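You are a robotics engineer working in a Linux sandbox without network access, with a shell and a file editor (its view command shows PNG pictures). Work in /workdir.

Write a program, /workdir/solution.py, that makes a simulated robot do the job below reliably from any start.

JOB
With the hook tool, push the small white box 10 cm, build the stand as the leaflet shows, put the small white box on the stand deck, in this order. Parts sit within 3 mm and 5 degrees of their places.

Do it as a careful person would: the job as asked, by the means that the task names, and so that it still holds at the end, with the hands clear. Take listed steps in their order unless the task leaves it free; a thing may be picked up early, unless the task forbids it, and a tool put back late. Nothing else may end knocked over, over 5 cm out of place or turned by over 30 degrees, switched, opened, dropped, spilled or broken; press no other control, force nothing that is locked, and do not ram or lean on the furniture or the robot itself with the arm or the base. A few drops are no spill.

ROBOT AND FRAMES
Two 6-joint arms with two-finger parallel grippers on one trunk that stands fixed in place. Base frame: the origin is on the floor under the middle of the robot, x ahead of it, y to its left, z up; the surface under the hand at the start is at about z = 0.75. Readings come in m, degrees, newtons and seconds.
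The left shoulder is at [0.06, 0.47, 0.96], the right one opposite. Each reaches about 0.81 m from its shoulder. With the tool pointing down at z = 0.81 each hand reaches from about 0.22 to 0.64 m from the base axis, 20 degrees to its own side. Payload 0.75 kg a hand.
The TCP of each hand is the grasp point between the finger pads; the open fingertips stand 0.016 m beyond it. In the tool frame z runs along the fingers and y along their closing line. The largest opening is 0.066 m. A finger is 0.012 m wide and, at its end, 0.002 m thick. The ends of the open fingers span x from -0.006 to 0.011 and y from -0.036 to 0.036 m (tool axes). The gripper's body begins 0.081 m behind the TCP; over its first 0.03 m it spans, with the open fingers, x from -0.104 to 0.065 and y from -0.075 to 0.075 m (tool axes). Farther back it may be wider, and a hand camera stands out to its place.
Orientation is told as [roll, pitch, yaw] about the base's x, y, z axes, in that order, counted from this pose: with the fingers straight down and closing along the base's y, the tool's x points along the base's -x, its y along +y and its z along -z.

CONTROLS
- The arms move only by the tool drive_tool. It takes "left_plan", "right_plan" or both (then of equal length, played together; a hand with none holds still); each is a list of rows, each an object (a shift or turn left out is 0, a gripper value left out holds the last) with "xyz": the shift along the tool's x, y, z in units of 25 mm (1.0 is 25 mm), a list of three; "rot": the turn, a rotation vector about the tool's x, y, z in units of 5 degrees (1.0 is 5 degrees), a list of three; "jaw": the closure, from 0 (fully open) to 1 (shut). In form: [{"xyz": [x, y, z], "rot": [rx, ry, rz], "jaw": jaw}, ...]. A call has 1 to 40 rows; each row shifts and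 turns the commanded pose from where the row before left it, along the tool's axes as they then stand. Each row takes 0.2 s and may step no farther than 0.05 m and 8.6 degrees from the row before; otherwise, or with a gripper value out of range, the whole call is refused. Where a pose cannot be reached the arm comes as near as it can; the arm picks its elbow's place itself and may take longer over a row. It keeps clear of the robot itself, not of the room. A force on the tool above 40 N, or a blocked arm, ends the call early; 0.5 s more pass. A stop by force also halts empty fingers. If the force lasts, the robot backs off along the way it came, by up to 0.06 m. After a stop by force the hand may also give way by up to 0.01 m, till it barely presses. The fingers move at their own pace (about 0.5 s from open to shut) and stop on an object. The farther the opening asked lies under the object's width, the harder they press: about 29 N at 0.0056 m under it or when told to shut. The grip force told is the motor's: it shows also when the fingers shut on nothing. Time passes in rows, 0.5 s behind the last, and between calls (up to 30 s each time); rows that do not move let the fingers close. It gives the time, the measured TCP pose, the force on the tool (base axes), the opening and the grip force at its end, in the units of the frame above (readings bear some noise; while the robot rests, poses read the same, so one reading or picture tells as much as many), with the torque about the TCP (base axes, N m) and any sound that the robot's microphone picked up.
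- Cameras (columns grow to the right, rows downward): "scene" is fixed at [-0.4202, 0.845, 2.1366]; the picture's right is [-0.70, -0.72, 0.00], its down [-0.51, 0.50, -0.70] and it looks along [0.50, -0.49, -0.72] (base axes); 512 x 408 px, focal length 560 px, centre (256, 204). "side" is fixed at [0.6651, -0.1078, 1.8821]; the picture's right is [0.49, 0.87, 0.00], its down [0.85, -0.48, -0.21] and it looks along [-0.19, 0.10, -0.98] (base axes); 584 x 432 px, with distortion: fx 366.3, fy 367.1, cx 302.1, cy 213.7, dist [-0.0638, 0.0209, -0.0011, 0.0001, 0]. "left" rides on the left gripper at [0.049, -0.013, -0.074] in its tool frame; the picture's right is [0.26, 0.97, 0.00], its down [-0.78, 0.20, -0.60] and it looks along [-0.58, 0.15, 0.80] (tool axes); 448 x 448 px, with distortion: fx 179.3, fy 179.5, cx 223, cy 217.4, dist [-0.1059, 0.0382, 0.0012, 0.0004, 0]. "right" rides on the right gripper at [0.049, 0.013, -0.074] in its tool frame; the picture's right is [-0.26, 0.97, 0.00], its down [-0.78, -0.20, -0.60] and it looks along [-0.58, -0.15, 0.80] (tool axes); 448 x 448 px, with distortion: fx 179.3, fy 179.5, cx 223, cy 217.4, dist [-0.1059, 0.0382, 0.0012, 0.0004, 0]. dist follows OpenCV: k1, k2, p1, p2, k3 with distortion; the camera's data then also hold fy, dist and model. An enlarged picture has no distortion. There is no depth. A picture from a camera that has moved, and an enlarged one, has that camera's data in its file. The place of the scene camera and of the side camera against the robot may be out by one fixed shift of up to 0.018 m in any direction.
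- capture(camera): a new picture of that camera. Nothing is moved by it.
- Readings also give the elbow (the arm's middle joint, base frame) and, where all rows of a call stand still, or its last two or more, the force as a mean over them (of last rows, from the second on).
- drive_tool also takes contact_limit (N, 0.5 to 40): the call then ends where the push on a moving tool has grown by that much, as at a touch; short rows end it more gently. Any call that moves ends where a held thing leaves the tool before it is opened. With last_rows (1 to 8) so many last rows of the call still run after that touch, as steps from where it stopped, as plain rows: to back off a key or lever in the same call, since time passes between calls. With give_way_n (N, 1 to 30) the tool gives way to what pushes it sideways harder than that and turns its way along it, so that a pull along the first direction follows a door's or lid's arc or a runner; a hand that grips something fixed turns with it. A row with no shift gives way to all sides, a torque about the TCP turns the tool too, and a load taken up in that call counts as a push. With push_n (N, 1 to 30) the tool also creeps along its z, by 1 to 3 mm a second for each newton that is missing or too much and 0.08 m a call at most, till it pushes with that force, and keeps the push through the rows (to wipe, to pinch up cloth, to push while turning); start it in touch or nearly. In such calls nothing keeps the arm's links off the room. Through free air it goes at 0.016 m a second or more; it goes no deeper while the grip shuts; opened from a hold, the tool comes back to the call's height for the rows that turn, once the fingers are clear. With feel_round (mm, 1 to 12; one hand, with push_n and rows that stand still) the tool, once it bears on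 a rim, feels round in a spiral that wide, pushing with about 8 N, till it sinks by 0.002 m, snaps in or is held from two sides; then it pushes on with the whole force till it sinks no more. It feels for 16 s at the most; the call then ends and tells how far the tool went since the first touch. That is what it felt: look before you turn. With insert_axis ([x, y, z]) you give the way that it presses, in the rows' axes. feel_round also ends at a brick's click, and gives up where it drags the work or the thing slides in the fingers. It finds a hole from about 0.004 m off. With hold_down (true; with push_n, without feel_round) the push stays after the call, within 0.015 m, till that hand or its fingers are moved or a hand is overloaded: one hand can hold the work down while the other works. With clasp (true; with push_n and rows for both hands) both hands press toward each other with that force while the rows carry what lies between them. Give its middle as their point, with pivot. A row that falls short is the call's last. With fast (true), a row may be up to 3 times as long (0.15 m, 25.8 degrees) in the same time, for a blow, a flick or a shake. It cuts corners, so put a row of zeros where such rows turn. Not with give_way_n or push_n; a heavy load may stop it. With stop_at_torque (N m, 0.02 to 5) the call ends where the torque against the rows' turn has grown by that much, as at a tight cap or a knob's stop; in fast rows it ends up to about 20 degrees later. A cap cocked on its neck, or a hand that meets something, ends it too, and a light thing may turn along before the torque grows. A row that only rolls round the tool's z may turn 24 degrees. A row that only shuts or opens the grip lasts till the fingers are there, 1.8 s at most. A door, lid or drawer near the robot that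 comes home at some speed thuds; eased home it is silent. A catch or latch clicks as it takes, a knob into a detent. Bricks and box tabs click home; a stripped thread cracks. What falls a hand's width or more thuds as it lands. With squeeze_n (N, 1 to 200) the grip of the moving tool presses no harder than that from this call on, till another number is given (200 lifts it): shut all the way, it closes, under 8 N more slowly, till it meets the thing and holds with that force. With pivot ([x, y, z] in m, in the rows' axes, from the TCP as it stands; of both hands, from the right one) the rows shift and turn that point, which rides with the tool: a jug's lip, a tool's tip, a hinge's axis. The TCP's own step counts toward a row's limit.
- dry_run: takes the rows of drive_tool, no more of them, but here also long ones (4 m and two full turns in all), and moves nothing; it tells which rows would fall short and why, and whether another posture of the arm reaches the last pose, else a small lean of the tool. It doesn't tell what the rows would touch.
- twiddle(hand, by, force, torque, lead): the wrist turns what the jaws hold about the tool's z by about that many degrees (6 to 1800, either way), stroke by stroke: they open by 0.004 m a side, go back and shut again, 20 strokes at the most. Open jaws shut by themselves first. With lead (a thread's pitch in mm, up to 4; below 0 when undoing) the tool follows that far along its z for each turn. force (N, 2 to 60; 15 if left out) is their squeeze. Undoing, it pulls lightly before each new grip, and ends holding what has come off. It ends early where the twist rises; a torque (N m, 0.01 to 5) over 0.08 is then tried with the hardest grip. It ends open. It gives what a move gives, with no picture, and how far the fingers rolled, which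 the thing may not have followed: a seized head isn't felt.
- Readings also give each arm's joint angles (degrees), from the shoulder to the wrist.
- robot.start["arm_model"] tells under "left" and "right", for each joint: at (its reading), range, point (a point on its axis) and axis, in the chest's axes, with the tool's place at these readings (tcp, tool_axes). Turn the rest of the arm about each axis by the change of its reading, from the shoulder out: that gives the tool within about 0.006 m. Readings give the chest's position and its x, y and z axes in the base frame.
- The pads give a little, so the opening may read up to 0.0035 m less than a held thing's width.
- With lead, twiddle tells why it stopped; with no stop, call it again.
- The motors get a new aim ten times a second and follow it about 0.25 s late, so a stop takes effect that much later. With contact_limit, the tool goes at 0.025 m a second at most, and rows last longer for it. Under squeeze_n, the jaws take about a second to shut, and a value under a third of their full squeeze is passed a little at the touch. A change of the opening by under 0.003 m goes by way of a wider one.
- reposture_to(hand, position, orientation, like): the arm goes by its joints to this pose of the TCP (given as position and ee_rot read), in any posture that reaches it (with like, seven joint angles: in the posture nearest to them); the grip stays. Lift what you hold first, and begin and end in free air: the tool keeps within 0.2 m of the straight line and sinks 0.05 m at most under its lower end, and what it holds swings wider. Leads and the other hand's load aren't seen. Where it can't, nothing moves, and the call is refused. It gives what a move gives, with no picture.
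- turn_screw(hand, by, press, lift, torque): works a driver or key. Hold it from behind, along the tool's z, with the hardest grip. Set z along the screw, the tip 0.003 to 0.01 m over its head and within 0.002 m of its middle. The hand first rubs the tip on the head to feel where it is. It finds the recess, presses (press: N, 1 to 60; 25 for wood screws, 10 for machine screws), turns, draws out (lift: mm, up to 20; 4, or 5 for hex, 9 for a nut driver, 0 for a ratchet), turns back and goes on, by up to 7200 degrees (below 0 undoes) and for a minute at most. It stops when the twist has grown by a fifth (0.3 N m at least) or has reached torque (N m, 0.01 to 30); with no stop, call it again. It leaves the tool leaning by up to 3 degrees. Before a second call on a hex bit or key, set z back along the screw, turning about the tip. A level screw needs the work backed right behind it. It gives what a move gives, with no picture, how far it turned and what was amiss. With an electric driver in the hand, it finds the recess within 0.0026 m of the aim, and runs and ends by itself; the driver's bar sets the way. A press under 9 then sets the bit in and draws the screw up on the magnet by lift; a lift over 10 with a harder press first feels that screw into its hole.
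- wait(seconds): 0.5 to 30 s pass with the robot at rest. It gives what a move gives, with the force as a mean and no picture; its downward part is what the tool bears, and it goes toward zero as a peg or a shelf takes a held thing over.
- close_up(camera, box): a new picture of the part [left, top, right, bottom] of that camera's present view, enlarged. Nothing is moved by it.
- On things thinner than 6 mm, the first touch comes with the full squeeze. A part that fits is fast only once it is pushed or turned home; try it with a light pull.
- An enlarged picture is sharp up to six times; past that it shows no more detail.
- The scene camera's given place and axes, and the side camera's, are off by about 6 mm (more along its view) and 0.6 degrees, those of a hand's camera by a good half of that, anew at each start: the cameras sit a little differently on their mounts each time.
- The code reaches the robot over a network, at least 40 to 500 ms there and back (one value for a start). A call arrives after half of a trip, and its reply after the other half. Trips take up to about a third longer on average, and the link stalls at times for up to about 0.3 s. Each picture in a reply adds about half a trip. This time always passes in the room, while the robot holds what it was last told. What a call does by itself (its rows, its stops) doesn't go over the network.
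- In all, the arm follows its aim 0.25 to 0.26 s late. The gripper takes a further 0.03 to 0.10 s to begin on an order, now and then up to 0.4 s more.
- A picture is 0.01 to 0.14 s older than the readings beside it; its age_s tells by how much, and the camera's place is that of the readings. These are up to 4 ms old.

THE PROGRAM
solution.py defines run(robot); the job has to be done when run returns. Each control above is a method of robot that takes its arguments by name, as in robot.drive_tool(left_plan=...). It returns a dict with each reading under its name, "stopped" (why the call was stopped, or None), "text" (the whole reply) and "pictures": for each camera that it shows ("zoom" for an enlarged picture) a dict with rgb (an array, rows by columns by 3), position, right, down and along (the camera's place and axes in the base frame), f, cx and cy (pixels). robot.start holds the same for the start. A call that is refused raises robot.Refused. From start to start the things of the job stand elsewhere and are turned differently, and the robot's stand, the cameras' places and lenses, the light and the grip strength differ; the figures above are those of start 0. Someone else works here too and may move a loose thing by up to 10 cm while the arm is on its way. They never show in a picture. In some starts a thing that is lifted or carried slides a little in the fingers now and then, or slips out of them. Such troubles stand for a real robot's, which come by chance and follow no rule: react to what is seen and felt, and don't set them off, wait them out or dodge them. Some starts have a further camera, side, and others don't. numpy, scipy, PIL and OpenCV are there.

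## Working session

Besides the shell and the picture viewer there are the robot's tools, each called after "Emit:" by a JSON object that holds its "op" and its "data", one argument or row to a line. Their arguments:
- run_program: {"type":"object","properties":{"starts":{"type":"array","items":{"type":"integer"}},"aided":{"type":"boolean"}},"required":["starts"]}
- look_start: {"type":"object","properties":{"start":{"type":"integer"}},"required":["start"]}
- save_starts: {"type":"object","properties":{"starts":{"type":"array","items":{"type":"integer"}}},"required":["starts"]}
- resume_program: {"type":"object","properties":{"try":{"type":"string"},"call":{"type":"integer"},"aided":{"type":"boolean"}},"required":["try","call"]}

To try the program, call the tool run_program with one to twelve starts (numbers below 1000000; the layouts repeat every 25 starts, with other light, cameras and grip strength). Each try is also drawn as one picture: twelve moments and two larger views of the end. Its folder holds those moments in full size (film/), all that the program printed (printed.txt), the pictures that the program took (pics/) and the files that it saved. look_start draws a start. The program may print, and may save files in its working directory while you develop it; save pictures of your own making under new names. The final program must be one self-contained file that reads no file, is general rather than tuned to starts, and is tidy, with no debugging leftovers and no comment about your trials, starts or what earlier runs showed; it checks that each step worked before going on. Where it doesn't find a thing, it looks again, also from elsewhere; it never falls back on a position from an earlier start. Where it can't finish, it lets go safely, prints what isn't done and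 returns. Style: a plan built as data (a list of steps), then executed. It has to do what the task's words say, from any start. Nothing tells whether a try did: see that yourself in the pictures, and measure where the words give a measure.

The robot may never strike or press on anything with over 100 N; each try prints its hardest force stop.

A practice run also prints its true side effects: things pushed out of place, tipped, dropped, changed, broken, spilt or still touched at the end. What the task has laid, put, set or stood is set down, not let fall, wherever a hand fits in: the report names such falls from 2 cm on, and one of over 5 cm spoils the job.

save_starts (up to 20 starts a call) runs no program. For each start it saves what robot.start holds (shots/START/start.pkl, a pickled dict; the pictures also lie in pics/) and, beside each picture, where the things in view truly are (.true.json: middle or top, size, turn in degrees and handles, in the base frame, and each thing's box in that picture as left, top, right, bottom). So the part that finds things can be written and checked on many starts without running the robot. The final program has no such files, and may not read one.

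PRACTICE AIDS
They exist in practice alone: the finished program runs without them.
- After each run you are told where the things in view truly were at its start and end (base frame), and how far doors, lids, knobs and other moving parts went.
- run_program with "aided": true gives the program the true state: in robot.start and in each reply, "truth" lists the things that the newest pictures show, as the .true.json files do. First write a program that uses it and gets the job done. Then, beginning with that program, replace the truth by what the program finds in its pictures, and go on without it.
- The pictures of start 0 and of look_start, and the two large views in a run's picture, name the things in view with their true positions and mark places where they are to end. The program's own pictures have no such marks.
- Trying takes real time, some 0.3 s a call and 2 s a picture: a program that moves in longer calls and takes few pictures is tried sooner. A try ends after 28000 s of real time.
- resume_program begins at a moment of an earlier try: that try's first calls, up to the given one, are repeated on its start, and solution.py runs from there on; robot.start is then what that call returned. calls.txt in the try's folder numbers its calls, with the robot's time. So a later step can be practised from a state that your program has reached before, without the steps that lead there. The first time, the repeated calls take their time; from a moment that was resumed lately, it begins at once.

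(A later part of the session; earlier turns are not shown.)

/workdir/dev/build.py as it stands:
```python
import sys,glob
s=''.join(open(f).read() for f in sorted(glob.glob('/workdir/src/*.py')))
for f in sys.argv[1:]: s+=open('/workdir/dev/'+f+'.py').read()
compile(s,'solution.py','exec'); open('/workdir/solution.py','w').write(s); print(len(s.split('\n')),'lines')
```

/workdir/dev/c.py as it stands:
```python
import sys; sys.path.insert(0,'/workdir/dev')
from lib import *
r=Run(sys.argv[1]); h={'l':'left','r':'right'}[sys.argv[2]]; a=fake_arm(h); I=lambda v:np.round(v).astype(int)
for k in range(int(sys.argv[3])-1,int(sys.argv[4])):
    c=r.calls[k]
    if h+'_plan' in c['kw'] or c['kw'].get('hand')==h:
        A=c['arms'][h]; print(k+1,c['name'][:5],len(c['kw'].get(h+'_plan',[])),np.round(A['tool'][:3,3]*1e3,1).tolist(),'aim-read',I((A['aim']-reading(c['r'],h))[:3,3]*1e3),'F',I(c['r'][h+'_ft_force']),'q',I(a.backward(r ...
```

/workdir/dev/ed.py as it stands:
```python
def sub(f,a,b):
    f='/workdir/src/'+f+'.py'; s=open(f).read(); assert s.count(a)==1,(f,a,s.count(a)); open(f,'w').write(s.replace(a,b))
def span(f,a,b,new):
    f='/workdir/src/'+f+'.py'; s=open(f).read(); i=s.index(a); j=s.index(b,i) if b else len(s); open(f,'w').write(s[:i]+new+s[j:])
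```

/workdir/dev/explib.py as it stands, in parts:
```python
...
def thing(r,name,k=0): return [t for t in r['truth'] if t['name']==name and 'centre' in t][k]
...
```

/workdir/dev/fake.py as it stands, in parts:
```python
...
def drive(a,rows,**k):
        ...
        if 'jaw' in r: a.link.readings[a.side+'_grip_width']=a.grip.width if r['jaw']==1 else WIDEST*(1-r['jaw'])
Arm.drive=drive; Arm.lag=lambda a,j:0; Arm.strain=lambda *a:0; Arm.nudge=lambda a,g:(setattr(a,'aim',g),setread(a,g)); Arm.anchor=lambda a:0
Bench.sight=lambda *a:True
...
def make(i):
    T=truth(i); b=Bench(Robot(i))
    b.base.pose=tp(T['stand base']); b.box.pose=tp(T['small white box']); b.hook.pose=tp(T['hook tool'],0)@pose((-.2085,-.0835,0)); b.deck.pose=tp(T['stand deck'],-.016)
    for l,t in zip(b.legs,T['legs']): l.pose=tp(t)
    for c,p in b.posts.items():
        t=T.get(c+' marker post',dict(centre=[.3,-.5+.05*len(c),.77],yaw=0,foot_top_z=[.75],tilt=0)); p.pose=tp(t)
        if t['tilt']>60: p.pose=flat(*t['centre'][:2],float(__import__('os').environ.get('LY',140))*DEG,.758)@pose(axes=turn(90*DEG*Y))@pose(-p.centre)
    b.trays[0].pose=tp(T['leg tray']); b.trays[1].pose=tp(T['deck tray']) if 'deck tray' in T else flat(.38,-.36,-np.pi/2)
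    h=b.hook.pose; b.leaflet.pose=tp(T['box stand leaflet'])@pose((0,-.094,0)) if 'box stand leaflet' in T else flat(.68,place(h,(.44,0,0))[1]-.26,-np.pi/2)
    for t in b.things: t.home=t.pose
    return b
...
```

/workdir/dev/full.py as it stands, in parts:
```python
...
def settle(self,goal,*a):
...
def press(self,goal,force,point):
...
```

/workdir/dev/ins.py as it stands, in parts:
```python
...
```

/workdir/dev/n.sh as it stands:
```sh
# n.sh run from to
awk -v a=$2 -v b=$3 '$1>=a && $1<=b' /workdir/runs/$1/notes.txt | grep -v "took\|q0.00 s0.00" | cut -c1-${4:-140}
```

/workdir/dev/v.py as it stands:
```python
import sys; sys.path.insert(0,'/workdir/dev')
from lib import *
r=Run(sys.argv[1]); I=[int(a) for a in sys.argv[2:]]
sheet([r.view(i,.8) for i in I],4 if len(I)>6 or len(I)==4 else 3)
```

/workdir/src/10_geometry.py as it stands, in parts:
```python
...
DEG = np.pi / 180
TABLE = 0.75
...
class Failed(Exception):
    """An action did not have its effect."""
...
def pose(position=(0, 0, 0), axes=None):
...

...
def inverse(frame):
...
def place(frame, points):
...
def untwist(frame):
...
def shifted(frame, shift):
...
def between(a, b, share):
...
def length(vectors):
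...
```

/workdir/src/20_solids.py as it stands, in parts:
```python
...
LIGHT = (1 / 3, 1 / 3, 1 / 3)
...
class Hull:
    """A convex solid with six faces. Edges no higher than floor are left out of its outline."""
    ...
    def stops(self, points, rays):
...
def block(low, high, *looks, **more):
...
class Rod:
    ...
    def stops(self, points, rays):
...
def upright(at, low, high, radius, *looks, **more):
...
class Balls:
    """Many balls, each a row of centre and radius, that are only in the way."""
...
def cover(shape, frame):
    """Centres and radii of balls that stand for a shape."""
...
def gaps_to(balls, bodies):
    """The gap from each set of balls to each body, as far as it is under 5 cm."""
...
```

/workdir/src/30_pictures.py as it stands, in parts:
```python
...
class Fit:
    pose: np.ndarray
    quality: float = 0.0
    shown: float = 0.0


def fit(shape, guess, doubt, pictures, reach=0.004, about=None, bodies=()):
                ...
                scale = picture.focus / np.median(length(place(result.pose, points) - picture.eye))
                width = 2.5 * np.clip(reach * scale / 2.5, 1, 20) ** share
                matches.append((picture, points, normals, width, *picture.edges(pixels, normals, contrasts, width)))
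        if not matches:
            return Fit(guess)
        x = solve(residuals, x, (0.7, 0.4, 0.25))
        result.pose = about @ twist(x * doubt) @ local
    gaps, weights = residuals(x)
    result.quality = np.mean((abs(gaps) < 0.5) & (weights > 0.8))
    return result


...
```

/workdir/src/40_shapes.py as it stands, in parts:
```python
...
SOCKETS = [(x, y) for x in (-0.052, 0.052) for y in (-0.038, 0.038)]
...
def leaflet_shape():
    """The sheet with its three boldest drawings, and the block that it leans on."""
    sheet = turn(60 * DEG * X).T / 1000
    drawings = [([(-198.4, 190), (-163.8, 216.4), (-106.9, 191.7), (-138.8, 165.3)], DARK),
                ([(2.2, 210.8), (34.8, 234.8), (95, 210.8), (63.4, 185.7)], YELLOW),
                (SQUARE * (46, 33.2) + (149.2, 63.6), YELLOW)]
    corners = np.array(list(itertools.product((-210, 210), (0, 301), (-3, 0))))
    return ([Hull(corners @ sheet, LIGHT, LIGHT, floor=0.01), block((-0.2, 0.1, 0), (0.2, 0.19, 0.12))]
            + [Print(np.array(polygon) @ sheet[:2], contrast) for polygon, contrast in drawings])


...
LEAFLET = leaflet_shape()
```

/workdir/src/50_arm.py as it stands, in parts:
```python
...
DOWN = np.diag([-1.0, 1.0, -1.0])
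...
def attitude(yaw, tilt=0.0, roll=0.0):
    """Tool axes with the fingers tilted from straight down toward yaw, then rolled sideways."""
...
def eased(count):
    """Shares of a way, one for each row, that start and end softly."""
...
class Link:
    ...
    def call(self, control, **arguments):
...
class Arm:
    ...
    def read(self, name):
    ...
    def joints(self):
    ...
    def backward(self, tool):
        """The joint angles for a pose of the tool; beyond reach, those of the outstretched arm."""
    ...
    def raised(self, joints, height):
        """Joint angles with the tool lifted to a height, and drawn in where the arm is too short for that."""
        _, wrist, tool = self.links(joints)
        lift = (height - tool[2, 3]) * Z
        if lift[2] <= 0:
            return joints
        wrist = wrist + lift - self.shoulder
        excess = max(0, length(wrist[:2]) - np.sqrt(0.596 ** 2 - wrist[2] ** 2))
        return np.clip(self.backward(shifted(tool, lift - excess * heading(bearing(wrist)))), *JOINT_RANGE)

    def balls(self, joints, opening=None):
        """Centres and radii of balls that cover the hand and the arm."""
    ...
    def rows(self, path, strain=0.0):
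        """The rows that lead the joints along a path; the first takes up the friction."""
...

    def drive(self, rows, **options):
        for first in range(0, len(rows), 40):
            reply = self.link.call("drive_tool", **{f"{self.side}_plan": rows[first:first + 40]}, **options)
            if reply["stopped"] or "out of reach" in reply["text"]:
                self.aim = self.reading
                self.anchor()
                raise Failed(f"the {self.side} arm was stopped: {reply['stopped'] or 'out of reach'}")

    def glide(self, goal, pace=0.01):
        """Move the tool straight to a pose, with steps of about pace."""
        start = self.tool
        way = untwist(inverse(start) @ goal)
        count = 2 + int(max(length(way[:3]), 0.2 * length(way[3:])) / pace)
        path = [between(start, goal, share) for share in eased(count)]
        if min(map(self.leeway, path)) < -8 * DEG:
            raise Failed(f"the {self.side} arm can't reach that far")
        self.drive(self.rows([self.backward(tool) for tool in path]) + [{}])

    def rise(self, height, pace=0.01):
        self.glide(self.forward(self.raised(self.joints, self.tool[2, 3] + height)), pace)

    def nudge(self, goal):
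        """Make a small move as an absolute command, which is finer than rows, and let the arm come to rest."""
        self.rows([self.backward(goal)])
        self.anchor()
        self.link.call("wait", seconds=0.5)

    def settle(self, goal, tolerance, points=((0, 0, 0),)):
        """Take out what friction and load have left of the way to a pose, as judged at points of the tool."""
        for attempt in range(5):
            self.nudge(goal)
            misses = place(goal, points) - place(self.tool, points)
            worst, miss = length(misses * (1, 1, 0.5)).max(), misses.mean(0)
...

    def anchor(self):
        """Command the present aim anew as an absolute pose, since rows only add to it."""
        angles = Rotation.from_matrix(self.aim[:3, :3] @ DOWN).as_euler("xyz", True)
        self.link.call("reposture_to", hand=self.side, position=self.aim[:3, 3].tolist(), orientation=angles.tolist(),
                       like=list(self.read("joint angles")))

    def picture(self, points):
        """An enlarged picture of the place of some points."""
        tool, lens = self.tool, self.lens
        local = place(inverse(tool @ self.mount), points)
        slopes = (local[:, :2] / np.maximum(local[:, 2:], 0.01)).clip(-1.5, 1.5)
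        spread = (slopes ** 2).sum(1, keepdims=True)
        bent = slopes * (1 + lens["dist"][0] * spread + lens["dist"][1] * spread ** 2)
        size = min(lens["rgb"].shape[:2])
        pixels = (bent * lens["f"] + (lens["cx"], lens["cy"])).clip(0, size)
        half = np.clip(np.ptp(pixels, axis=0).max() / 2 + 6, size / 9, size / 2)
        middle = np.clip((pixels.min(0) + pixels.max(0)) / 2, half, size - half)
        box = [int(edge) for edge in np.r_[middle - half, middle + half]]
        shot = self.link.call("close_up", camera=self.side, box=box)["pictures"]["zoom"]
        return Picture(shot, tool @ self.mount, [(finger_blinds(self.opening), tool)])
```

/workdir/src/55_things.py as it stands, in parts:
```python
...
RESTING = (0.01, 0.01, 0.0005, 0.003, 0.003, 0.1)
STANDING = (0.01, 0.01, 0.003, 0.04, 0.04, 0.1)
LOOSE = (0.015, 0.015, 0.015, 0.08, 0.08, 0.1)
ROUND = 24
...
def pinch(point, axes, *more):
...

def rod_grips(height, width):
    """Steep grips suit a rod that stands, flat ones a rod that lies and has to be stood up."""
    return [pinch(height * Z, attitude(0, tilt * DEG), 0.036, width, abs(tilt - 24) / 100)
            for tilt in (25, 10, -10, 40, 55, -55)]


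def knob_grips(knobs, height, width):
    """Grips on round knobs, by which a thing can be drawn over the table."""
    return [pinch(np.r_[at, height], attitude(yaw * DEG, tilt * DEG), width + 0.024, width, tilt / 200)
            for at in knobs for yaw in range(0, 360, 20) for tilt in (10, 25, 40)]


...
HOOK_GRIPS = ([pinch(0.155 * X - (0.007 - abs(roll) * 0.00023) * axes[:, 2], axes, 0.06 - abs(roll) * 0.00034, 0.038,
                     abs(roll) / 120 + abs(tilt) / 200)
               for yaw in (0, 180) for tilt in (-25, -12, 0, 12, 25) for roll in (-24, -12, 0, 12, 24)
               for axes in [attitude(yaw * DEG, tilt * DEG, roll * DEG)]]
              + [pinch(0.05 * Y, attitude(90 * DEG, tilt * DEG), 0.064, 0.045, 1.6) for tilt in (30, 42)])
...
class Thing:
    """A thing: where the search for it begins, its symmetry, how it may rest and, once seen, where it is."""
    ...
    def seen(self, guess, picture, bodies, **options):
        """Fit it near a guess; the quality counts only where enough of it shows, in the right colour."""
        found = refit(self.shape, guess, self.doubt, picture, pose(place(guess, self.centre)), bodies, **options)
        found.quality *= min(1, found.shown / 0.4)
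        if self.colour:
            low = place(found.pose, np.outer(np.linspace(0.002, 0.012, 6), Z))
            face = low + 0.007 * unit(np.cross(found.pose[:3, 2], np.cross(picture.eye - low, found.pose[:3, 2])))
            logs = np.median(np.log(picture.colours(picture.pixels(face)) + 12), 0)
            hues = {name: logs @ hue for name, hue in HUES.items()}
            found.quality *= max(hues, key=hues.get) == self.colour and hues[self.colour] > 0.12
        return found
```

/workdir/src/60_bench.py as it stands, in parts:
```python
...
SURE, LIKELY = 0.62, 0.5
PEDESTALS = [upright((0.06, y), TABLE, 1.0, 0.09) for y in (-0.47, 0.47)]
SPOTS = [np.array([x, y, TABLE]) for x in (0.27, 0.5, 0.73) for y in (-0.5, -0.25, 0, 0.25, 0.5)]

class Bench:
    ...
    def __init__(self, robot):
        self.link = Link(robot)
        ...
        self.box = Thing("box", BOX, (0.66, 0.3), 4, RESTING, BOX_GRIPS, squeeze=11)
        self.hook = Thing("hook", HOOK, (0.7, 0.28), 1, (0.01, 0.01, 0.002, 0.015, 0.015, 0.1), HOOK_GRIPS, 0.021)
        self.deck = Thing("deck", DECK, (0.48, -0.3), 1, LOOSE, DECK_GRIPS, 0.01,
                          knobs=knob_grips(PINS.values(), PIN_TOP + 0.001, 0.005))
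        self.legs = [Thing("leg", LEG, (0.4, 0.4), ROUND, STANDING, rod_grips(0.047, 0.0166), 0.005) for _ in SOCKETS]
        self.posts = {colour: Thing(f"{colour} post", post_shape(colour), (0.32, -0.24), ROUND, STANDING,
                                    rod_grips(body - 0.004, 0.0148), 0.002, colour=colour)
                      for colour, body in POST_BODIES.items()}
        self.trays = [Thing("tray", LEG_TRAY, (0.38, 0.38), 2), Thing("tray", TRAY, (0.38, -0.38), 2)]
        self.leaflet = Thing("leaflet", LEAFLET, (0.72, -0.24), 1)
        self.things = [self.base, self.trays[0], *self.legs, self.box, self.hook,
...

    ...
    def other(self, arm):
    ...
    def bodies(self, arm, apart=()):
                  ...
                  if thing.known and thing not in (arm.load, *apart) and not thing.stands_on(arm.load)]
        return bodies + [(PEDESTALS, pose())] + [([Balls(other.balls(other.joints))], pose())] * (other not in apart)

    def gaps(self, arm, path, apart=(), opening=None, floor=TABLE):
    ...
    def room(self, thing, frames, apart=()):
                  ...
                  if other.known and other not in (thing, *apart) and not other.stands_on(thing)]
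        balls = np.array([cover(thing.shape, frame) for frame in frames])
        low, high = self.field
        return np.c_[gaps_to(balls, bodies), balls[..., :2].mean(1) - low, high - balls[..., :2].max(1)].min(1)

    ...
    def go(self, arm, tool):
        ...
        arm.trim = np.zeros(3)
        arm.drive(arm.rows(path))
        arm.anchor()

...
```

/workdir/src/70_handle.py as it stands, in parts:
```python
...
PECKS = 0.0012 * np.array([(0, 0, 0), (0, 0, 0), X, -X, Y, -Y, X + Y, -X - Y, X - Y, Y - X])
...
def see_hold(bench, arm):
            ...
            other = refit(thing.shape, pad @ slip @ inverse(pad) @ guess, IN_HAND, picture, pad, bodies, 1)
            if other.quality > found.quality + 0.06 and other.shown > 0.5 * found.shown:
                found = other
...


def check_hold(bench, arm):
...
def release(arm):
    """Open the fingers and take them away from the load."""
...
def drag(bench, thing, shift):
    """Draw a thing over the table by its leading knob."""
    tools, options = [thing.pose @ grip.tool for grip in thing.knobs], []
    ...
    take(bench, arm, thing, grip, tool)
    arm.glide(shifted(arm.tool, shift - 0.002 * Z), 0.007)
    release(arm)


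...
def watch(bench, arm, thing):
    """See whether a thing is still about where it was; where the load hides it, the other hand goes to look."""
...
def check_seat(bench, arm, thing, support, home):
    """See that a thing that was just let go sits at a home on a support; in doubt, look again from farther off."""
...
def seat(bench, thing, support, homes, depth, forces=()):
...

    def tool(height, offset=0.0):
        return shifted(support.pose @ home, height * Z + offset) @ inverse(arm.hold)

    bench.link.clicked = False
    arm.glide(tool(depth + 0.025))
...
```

```bash
cd /workdir/dev
cat > /tmp/e.py <<'EOF'
from ed import *
# evidence
sub('30_pictures','''    shown: float = 0.0
''','''    shown: float = 0.0
    hits: int = 0
''')
sub('30_pictures','''    result.quality = np.mean((abs(gaps) < 0.5) & (weights > 0.8))
''','''    result.hits = np.sum((abs(gaps) < 0.5) & (weights > 0.8))
    result.quality = result.hits / len(gaps)
''')
sub('70_handle','other.quality > found.quality + 0.06 and other.shown > 0.5 * found.shown:','other.quality > found.quality + 0.08 and other.hits > 0.9 * found.hits:')
# drag
sub('70_handle','''    arm.glide(shifted(arm.tool, shift - 0.002 * Z), 0.007)
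''','''    start = arm.tool
    for step, pace in ((0.004 * Z, 0.002), (shift + 0.004 * Z, 0.007), (shift, 0.002)):
        arm.glide(shifted(start, step), pace)
''')
sub('70_handle','"""Draw a thing over the table by its leading knob."""','"""Draw a thing over the table by its leading knob, raised a little."""')
# plate
sub('60_bench','''PEDESTALS = [upright((0.06, y), TABLE, 1.0, 0.09) for y in (-0.47, 0.47)]
''','''TRUNK = [block((0.06, -0.6, 0.775), (0.186, 0.6, 0.837))] + [upright((0.06, y), 0.8, 1.0, 0.09) for y in (-0.47, 0.47)]
''')
sub('60_bench','''        return bodies + [(PEDESTALS, pose())] + [([Balls(other.balls(other.joints))], pose())] * (other not in apart)
''','''        berth = [Balls(other.balls(other.joints) + (0, 0, 0, 0.025))] * (other not in apart)
        return bodies + [([solid], pose()) for solid in TRUNK + berth]
''')
sub('60_bench','''        balls = np.array([cover(thing.shape, frame) for frame in frames])
        low, high = self.field
        return np.c_[gaps_to(balls, bodies), ''','''        balls = np.array([cover(thing.shape, frame) for frame in frames])
        gaps, (low, high) = gaps_to(balls, bodies + [(TRUNK, pose(0.01 * X))]), self.field
        return np.c_[gaps, ''')
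# leaflet
sub('40_shapes','Hull(corners @ sheet, LIGHT, LIGHT, floor=0.01)','Hull(corners @ sheet)')
sub('60_bench','Thing("leaflet", LEAFLET, (0.72, -0.24), 1)','Thing("leaflet", LEAFLET, (0.72, -0.24), 1, LARGE)')
sub('60_bench','(0.01, 0.01, 0.002, 0.015, 0.015, 0.1), HOOK_GRIPS','LARGE, HOOK_GRIPS')
sub('55_things','STANDING = ','LARGE = (0.01, 0.01, 0.002, 0.015, 0.015, 0.1)\nSTANDING = ')
sub('55_things','found.shown / 0.4)','found.shown / (0.2 if self.known else 0.4))')
span('55_things','def rod_grips(','def knob_grips(','''def rod_grips(height, width, *others):
    """Steep grips suit a rod that stands. Flat ones, with the fingertips and also at other heights, suit one that lies."""
    steep = [pinch(height * Z, attitude(0, tilt * DEG), 0.036, width, abs(tilt - 24) / 100) for tilt in (25, 10, -10, 40)]
    return steep + [pinch(at * Z - 0.0035 * axes[:, 2], axes, 0.028, width, 0.8 + 20 * abs(at - height))
                    for at in (height, *others) for tilt in (55, -55, 90, -90) for axes in [attitude(0, tilt * DEG)]]


''')
sub('60_bench','rod_grips(0.047, 0.0166)','rod_grips(0.047, 0.0166, 0.062)')
sub('60_bench','rod_grips(body - 0.004, 0.0148)','rod_grips(body - 0.004, 0.0148, body + 0.013)')
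# arm
span('50_arm','    def drive(self','    def rise(','''    def drive(self, rows, **options):
        for first in range(0, len(rows), 40):
            self.heed(self.link.call("drive_tool", **{f"{self.side}_plan": rows[first:first + 40]}, **options))

    def heed(self, reply):
        """After a move that was cut short, aim at where the arm has got to."""
        if reply["stopped"] or "out of reach" in reply["text"]:
            self.aim = self.reading
            self.command()
            raise Failed(f"the {self.side} arm was stopped ({reply['stopped'] or 'out of reach'})")

    def follow(self, path, rests=0):
        """Lead the joints along a path. Friction alone can trip the force stop of an outstretched arm; it then goes on."""
        for last in (False, False, False, True):
            try:
                return self.drive(self.rows(path) + [{}] * rests)
            except Failed:
                if last or self.joints[2] > 48 * DEG:
                    raise
                path = path[length(path - self.joints).argmin():]

    def glide(self, goal, pace=0.01):
        """Move the tool straight to a pose, with steps of about pace."""
        start = self.tool
        way = untwist(inverse(start) @ goal)
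        count = 2 + int(max(length(way[:3]), 0.2 * length(way[3:])) / pace)
        path = [between(start, goal, share) for share in eased(count)]
        if min(map(self.leeway, path)) < -8 * DEG:
            raise Failed(f"the {self.side} arm can't reach that far")
        self.follow([self.backward(tool) for tool in path], rests=1)

''')
sub('50_arm','''        self.rows([self.backward(goal)])
        self.anchor()
''','''        rows = self.rows([self.backward(goal)])
        if not self.anchor():
            self.drive(rows)
''')
span('50_arm','    def anchor(','    def picture(','''    def command(self):
        """Command the present aim as an absolute pose; returns the reply, or None if that is refused."""
        angles = Rotation.from_matrix(self.aim[:3, :3] @ DOWN).as_euler("xyz", True)
        with contextlib.suppress(Failed):
            return self.link.call("reposture_to", hand=self.side, position=self.aim[:3, 3].tolist(),
                                  orientation=angles.tolist(), like=list(self.read("joint angles")))

    def anchor(self):
        """Command the present aim anew, since rows only add to it; tells whether that was possible."""
        reply = self.command()
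        if reply:
            self.heed(reply)
        return bool(reply)

''')
sub('50_arm','0.596 ** 2','0.59 ** 2')
sub('60_bench','arm.drive(arm.rows(path))','arm.follow(path)')
span('70_handle','    bench.link.clicked = False',None,'''    def height():
        return (arm.tool - tool(0))[2, 3]

    def peck(offset):
        """Try to put the part on at an offset; tells whether it went home."""
        arm.settle(tool(depth + 0.002, offset), 0.0006, place(arm.hold, feet))
        arm.glide(tool(depth - 0.006, offset), 0.002)
        if height() > depth - 0.003:
            return False
        arm.glide(tool(0, offset), 0.002)
        for force in forces:
            if not link.clicked and -0.004 < height() < (0.008 if force <= 4 else 0.003):
                arm.press(tool(0, offset), force, foot())
        return link.clicked if forces else height() < 0.003

    def foot():
        return (support.pose @ home)[:3, 3]

    link, feet = bench.link, np.c_[SOCKETS, [0] * 4] * (thing.fold != ROUND)
    link.clicked = False
    arm.glide(tool(depth + 0.025))
    for offset in PECKS:
        arm.glide(tool(depth + 0.008), 0.005)
        arm.nudge(tool(depth + 0.006))
        if not watch(bench, arm, support):
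            raise Failed(f"the {support.name} isn't seen where it was")
        check_hold(bench, arm)
        if peck(offset):
            break
    else:
        raise Failed(f"the {thing.name} doesn't go on")
    arm.press(shifted(arm.tool, -0.001 * Z), 2, foot())
    release(arm)
    if forces and not link.clicked:
        raise Failed(f"the {thing.name} has come loose again")
    check_seat(bench, arm, thing, support, home)
''')
sub('70_handle','''    def tool(height, offset=0.0):
        return shifted(support.pose @ home, height * Z + offset)''','''    def tool(above, offset=0.0):
        return shifted(support.pose @ home, above * Z + offset)''')
s=open('fake.py').read().replace("Arm.anchor=lambda a:0","Arm.anchor=lambda a:1").replace("'LY',140","'LY',50"); open('fake.py','w').write(s)
EOF
PYTHONPATH=. python /tmp/e.py; cd /workdir; bash dev/fakeall.sh | sed 's/leg:[^ ]* //g' | cut -c1-200
```

```text
0 25s rows 1774 hook:l36/15>14 base:l96/18>28 deck:r7/21>25 red :r0/30>25 gree:r1/21>33 blue:r0/26>28 box:l0/33>30
1 36s rows 2025 hook:l36/17>16 base:r144/24>24 gree:r1/35>27 deck:r7/30>33 red :r0/27>25 gree:r1/27>34 blue:r0/32>33 box:l0/24>34
2 38s rows 2289 hook:l46/15>2 gree:l0/18>22 base:r18/27>25 deck:r7/32>34 red :r0/26>26 gree:l0/22>27 blue:r0/25>25 box:l0/20>25 hook:l47/7>6
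3 24s rows 1817 hook:l51/5>5 base:r54/20>28 deck:r25/31>26 red :r0/25>17 gree:r1/21>39 blue:r1/25>37 box:l0/11>27
4 34s rows 2266 hook:l46/8>16 base:l111/24>24 gree:l0/27>27 deck:r25/24>29 red :r0/30>23 gree:l0/32>27 blue:r1/17>33 box:l0/9>35 hook:l12/22>7
5 33s rows 2016 hook:l41/7>9 base:l33/30>22 deck:r7/24>39 red :r0/25>26 gree:r0/24>26 blue:r0/24>29 box:l0/20>34 hook:l13/7>13
6 31s rows 1953 hook:l40/12>7 base:l111/29>19 deck:r7/30>28 red :r0/28>25 gree:r0/25>28 blue:r0/29>22 box:l1/7>23 hook:l14/7>17
7 40s rows 2136 hook:l46/13>16 gree:r1/20>19 base:l48/14>28 deck:r7/28>29 red :r0/29>27 gree:r0/24>27 blue:r0/35>23 box:l0/14>26 hook:l8/11>19
8 29s rows 1980 hook:l26/22>6 base:r135/24>23 deck:r7/31>27 red :r0/24>24 gree:r0/29>29 blue:r0/25>24 box:l0/8>31 hook:l23/5>21
9 31s rows 2006 hook:l40/5>18 base:r207/19>29 deck:r22/30>38 red :r0/26>21 gree:r0/30>29 blue:r0/26>32 box:l0/8>34 hook:l36/10>8
10 31s rows 2046 hook:l41/6>5 base:r168/9>23 deck:r7/33>39 red :r0/26>23 gree:r0/35>24 blue:r0/27>27 box:l0/14>33 hook:l41/5>6
11 23s rows 1874 hook:l22/13>12 base:l3/25>22 deck:r7/25>32 red :r0/26>28 gree:r0/27>24 blue:r0/26>23 box:l0/27>22
12 32s rows 2162 hook:l41/12>8 base:r207/24>25 deck:r22/32>35 red :r0/27>26 gree:r0/26>25 blue:r10/25>18 blue:r4/34>23 box:l0/21>25 hook:l13/10>15
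13 28s rows 1894 hook:l36/14>10 base:l99/24>23 deck:r22/23>35 red :r0/29>21 gree:r1/25>35 blue:r0/19>31 box:l0/8>34 hook:l18/14>16
14 33s rows 2188 hook:l41/13>8 base:r72/28>24 gree:r0/28>24 deck:r22/27>31 red :r0/31>27 gree:r1/20>33 blue:r1/15>38 box:l0/10>36 hook:l8/9>12
15 37s rows 2188 hook:l46/5>9 gree:r1/24>22 blue:r0/25>25 base:l30/29>22 deck:r22/28>36 red :r0/28>20 gree:r0/24>26 blue:r1/19>25 box:l0/10>39 hook:l17/23>15
16 30s rows 1883 hook:l37/15>15 base:l39/26>23 deck:r22/26>36 red :r0/25>24 gree:r0/27>24 blue:r0/6>30 box:l0/22>32
17 31s rows 1968 hook:l46/16>1 base:l84/26>17 deck:r7/16>30 red :r0/28>25 gree:r0/26>25 blue:r0/28>22 box:l1/12>24 hook:l13/3>22
18 37s rows 1894 hook:l37/18>28 base:l189/25>25 deck:r7/26>34 red :r0/25>25 gree:r0/26>24 blue:r0/24>24 box:l0/17>24 hook:l12/28>17
19 36s rows 2073 hook:l36/16>4 base:r102/17>23 deck:r7/23>31 red :r0/27>24 gree:r3/32>30 blue:r0/25>22 box:l0/10>19 hook:l18/7>19
20 34s rows 1942 hook:l40/7>15 base:l99/19>22 deck:r22/24>36 red :r0/29>21 gree:r1/25>35 blue:r0/18>32 box:l0/15>34 hook:l36/10>4
21 41s rows 1910 hook:l46/7>4 base:l84/24>17 deck:r24/8>28 red :r0/25>23 gree:r1/25>36 blue:r1/25>32 box:l0/23>28 hook:l13/3>20
22 41s rows 1867 hook:l47/9>4 base:l42/20>24 deck:r22/10>36 red :r0/24>20 gree:r0/28>27 blue:r0/31>30 box:l0/18>33 hook:l3/12>16
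23 42s rows 1823 hook:l18/17>4 base:l171/28>23 deck:r22/30>37 red :r0/25>25 gree:r0/26>29 blue:r0/29>30 box:l0/7>32 hook:l23/11>20
24 36s rows 2079 hook:l41/14>5 base:r66/22>29 deck:r22/29>25 red :r0/26>29 gree:r0/33>24 blue:r1/23>33 box:l0/13>35 hook:l8/7>13
```

View /tmp/a.png

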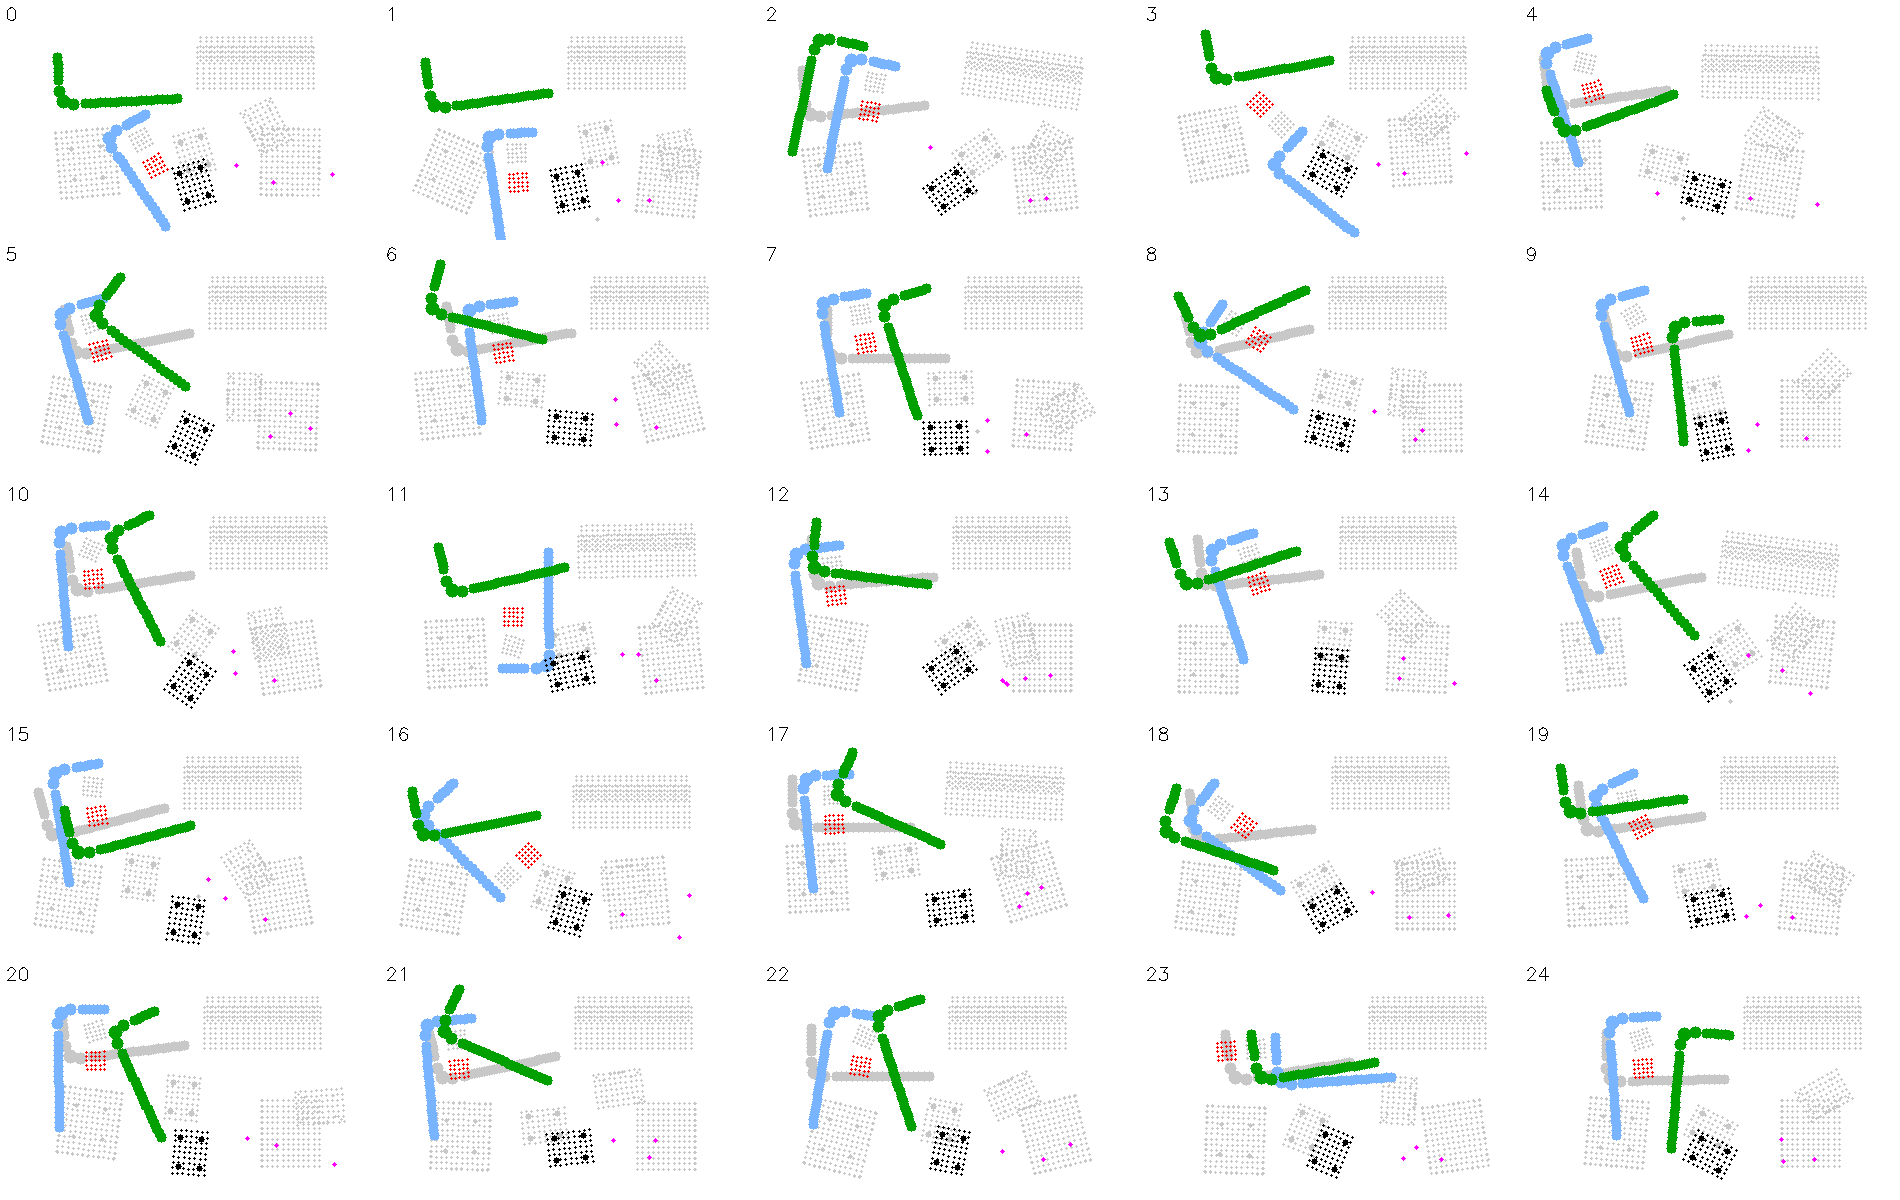

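```bash
cd /workdir && python dev/build.py tail full && wc -l solution.py src/*
```

```text
1976 lines
  1975 solution.py
   119 src/10_geometry.py
   217 src/20_solids.py
   120 src/30_pictures.py
    77 src/40_shapes.py
    59 src/45_seek.py
   252 src/50_arm.py
   136 src/55_things.py
   207 src/60_bench.py
    66 src/65_calibrate.py
   308 src/70_handle.py
   238 src/80_job.py
    70 src/90_run.py
  3844 total
```

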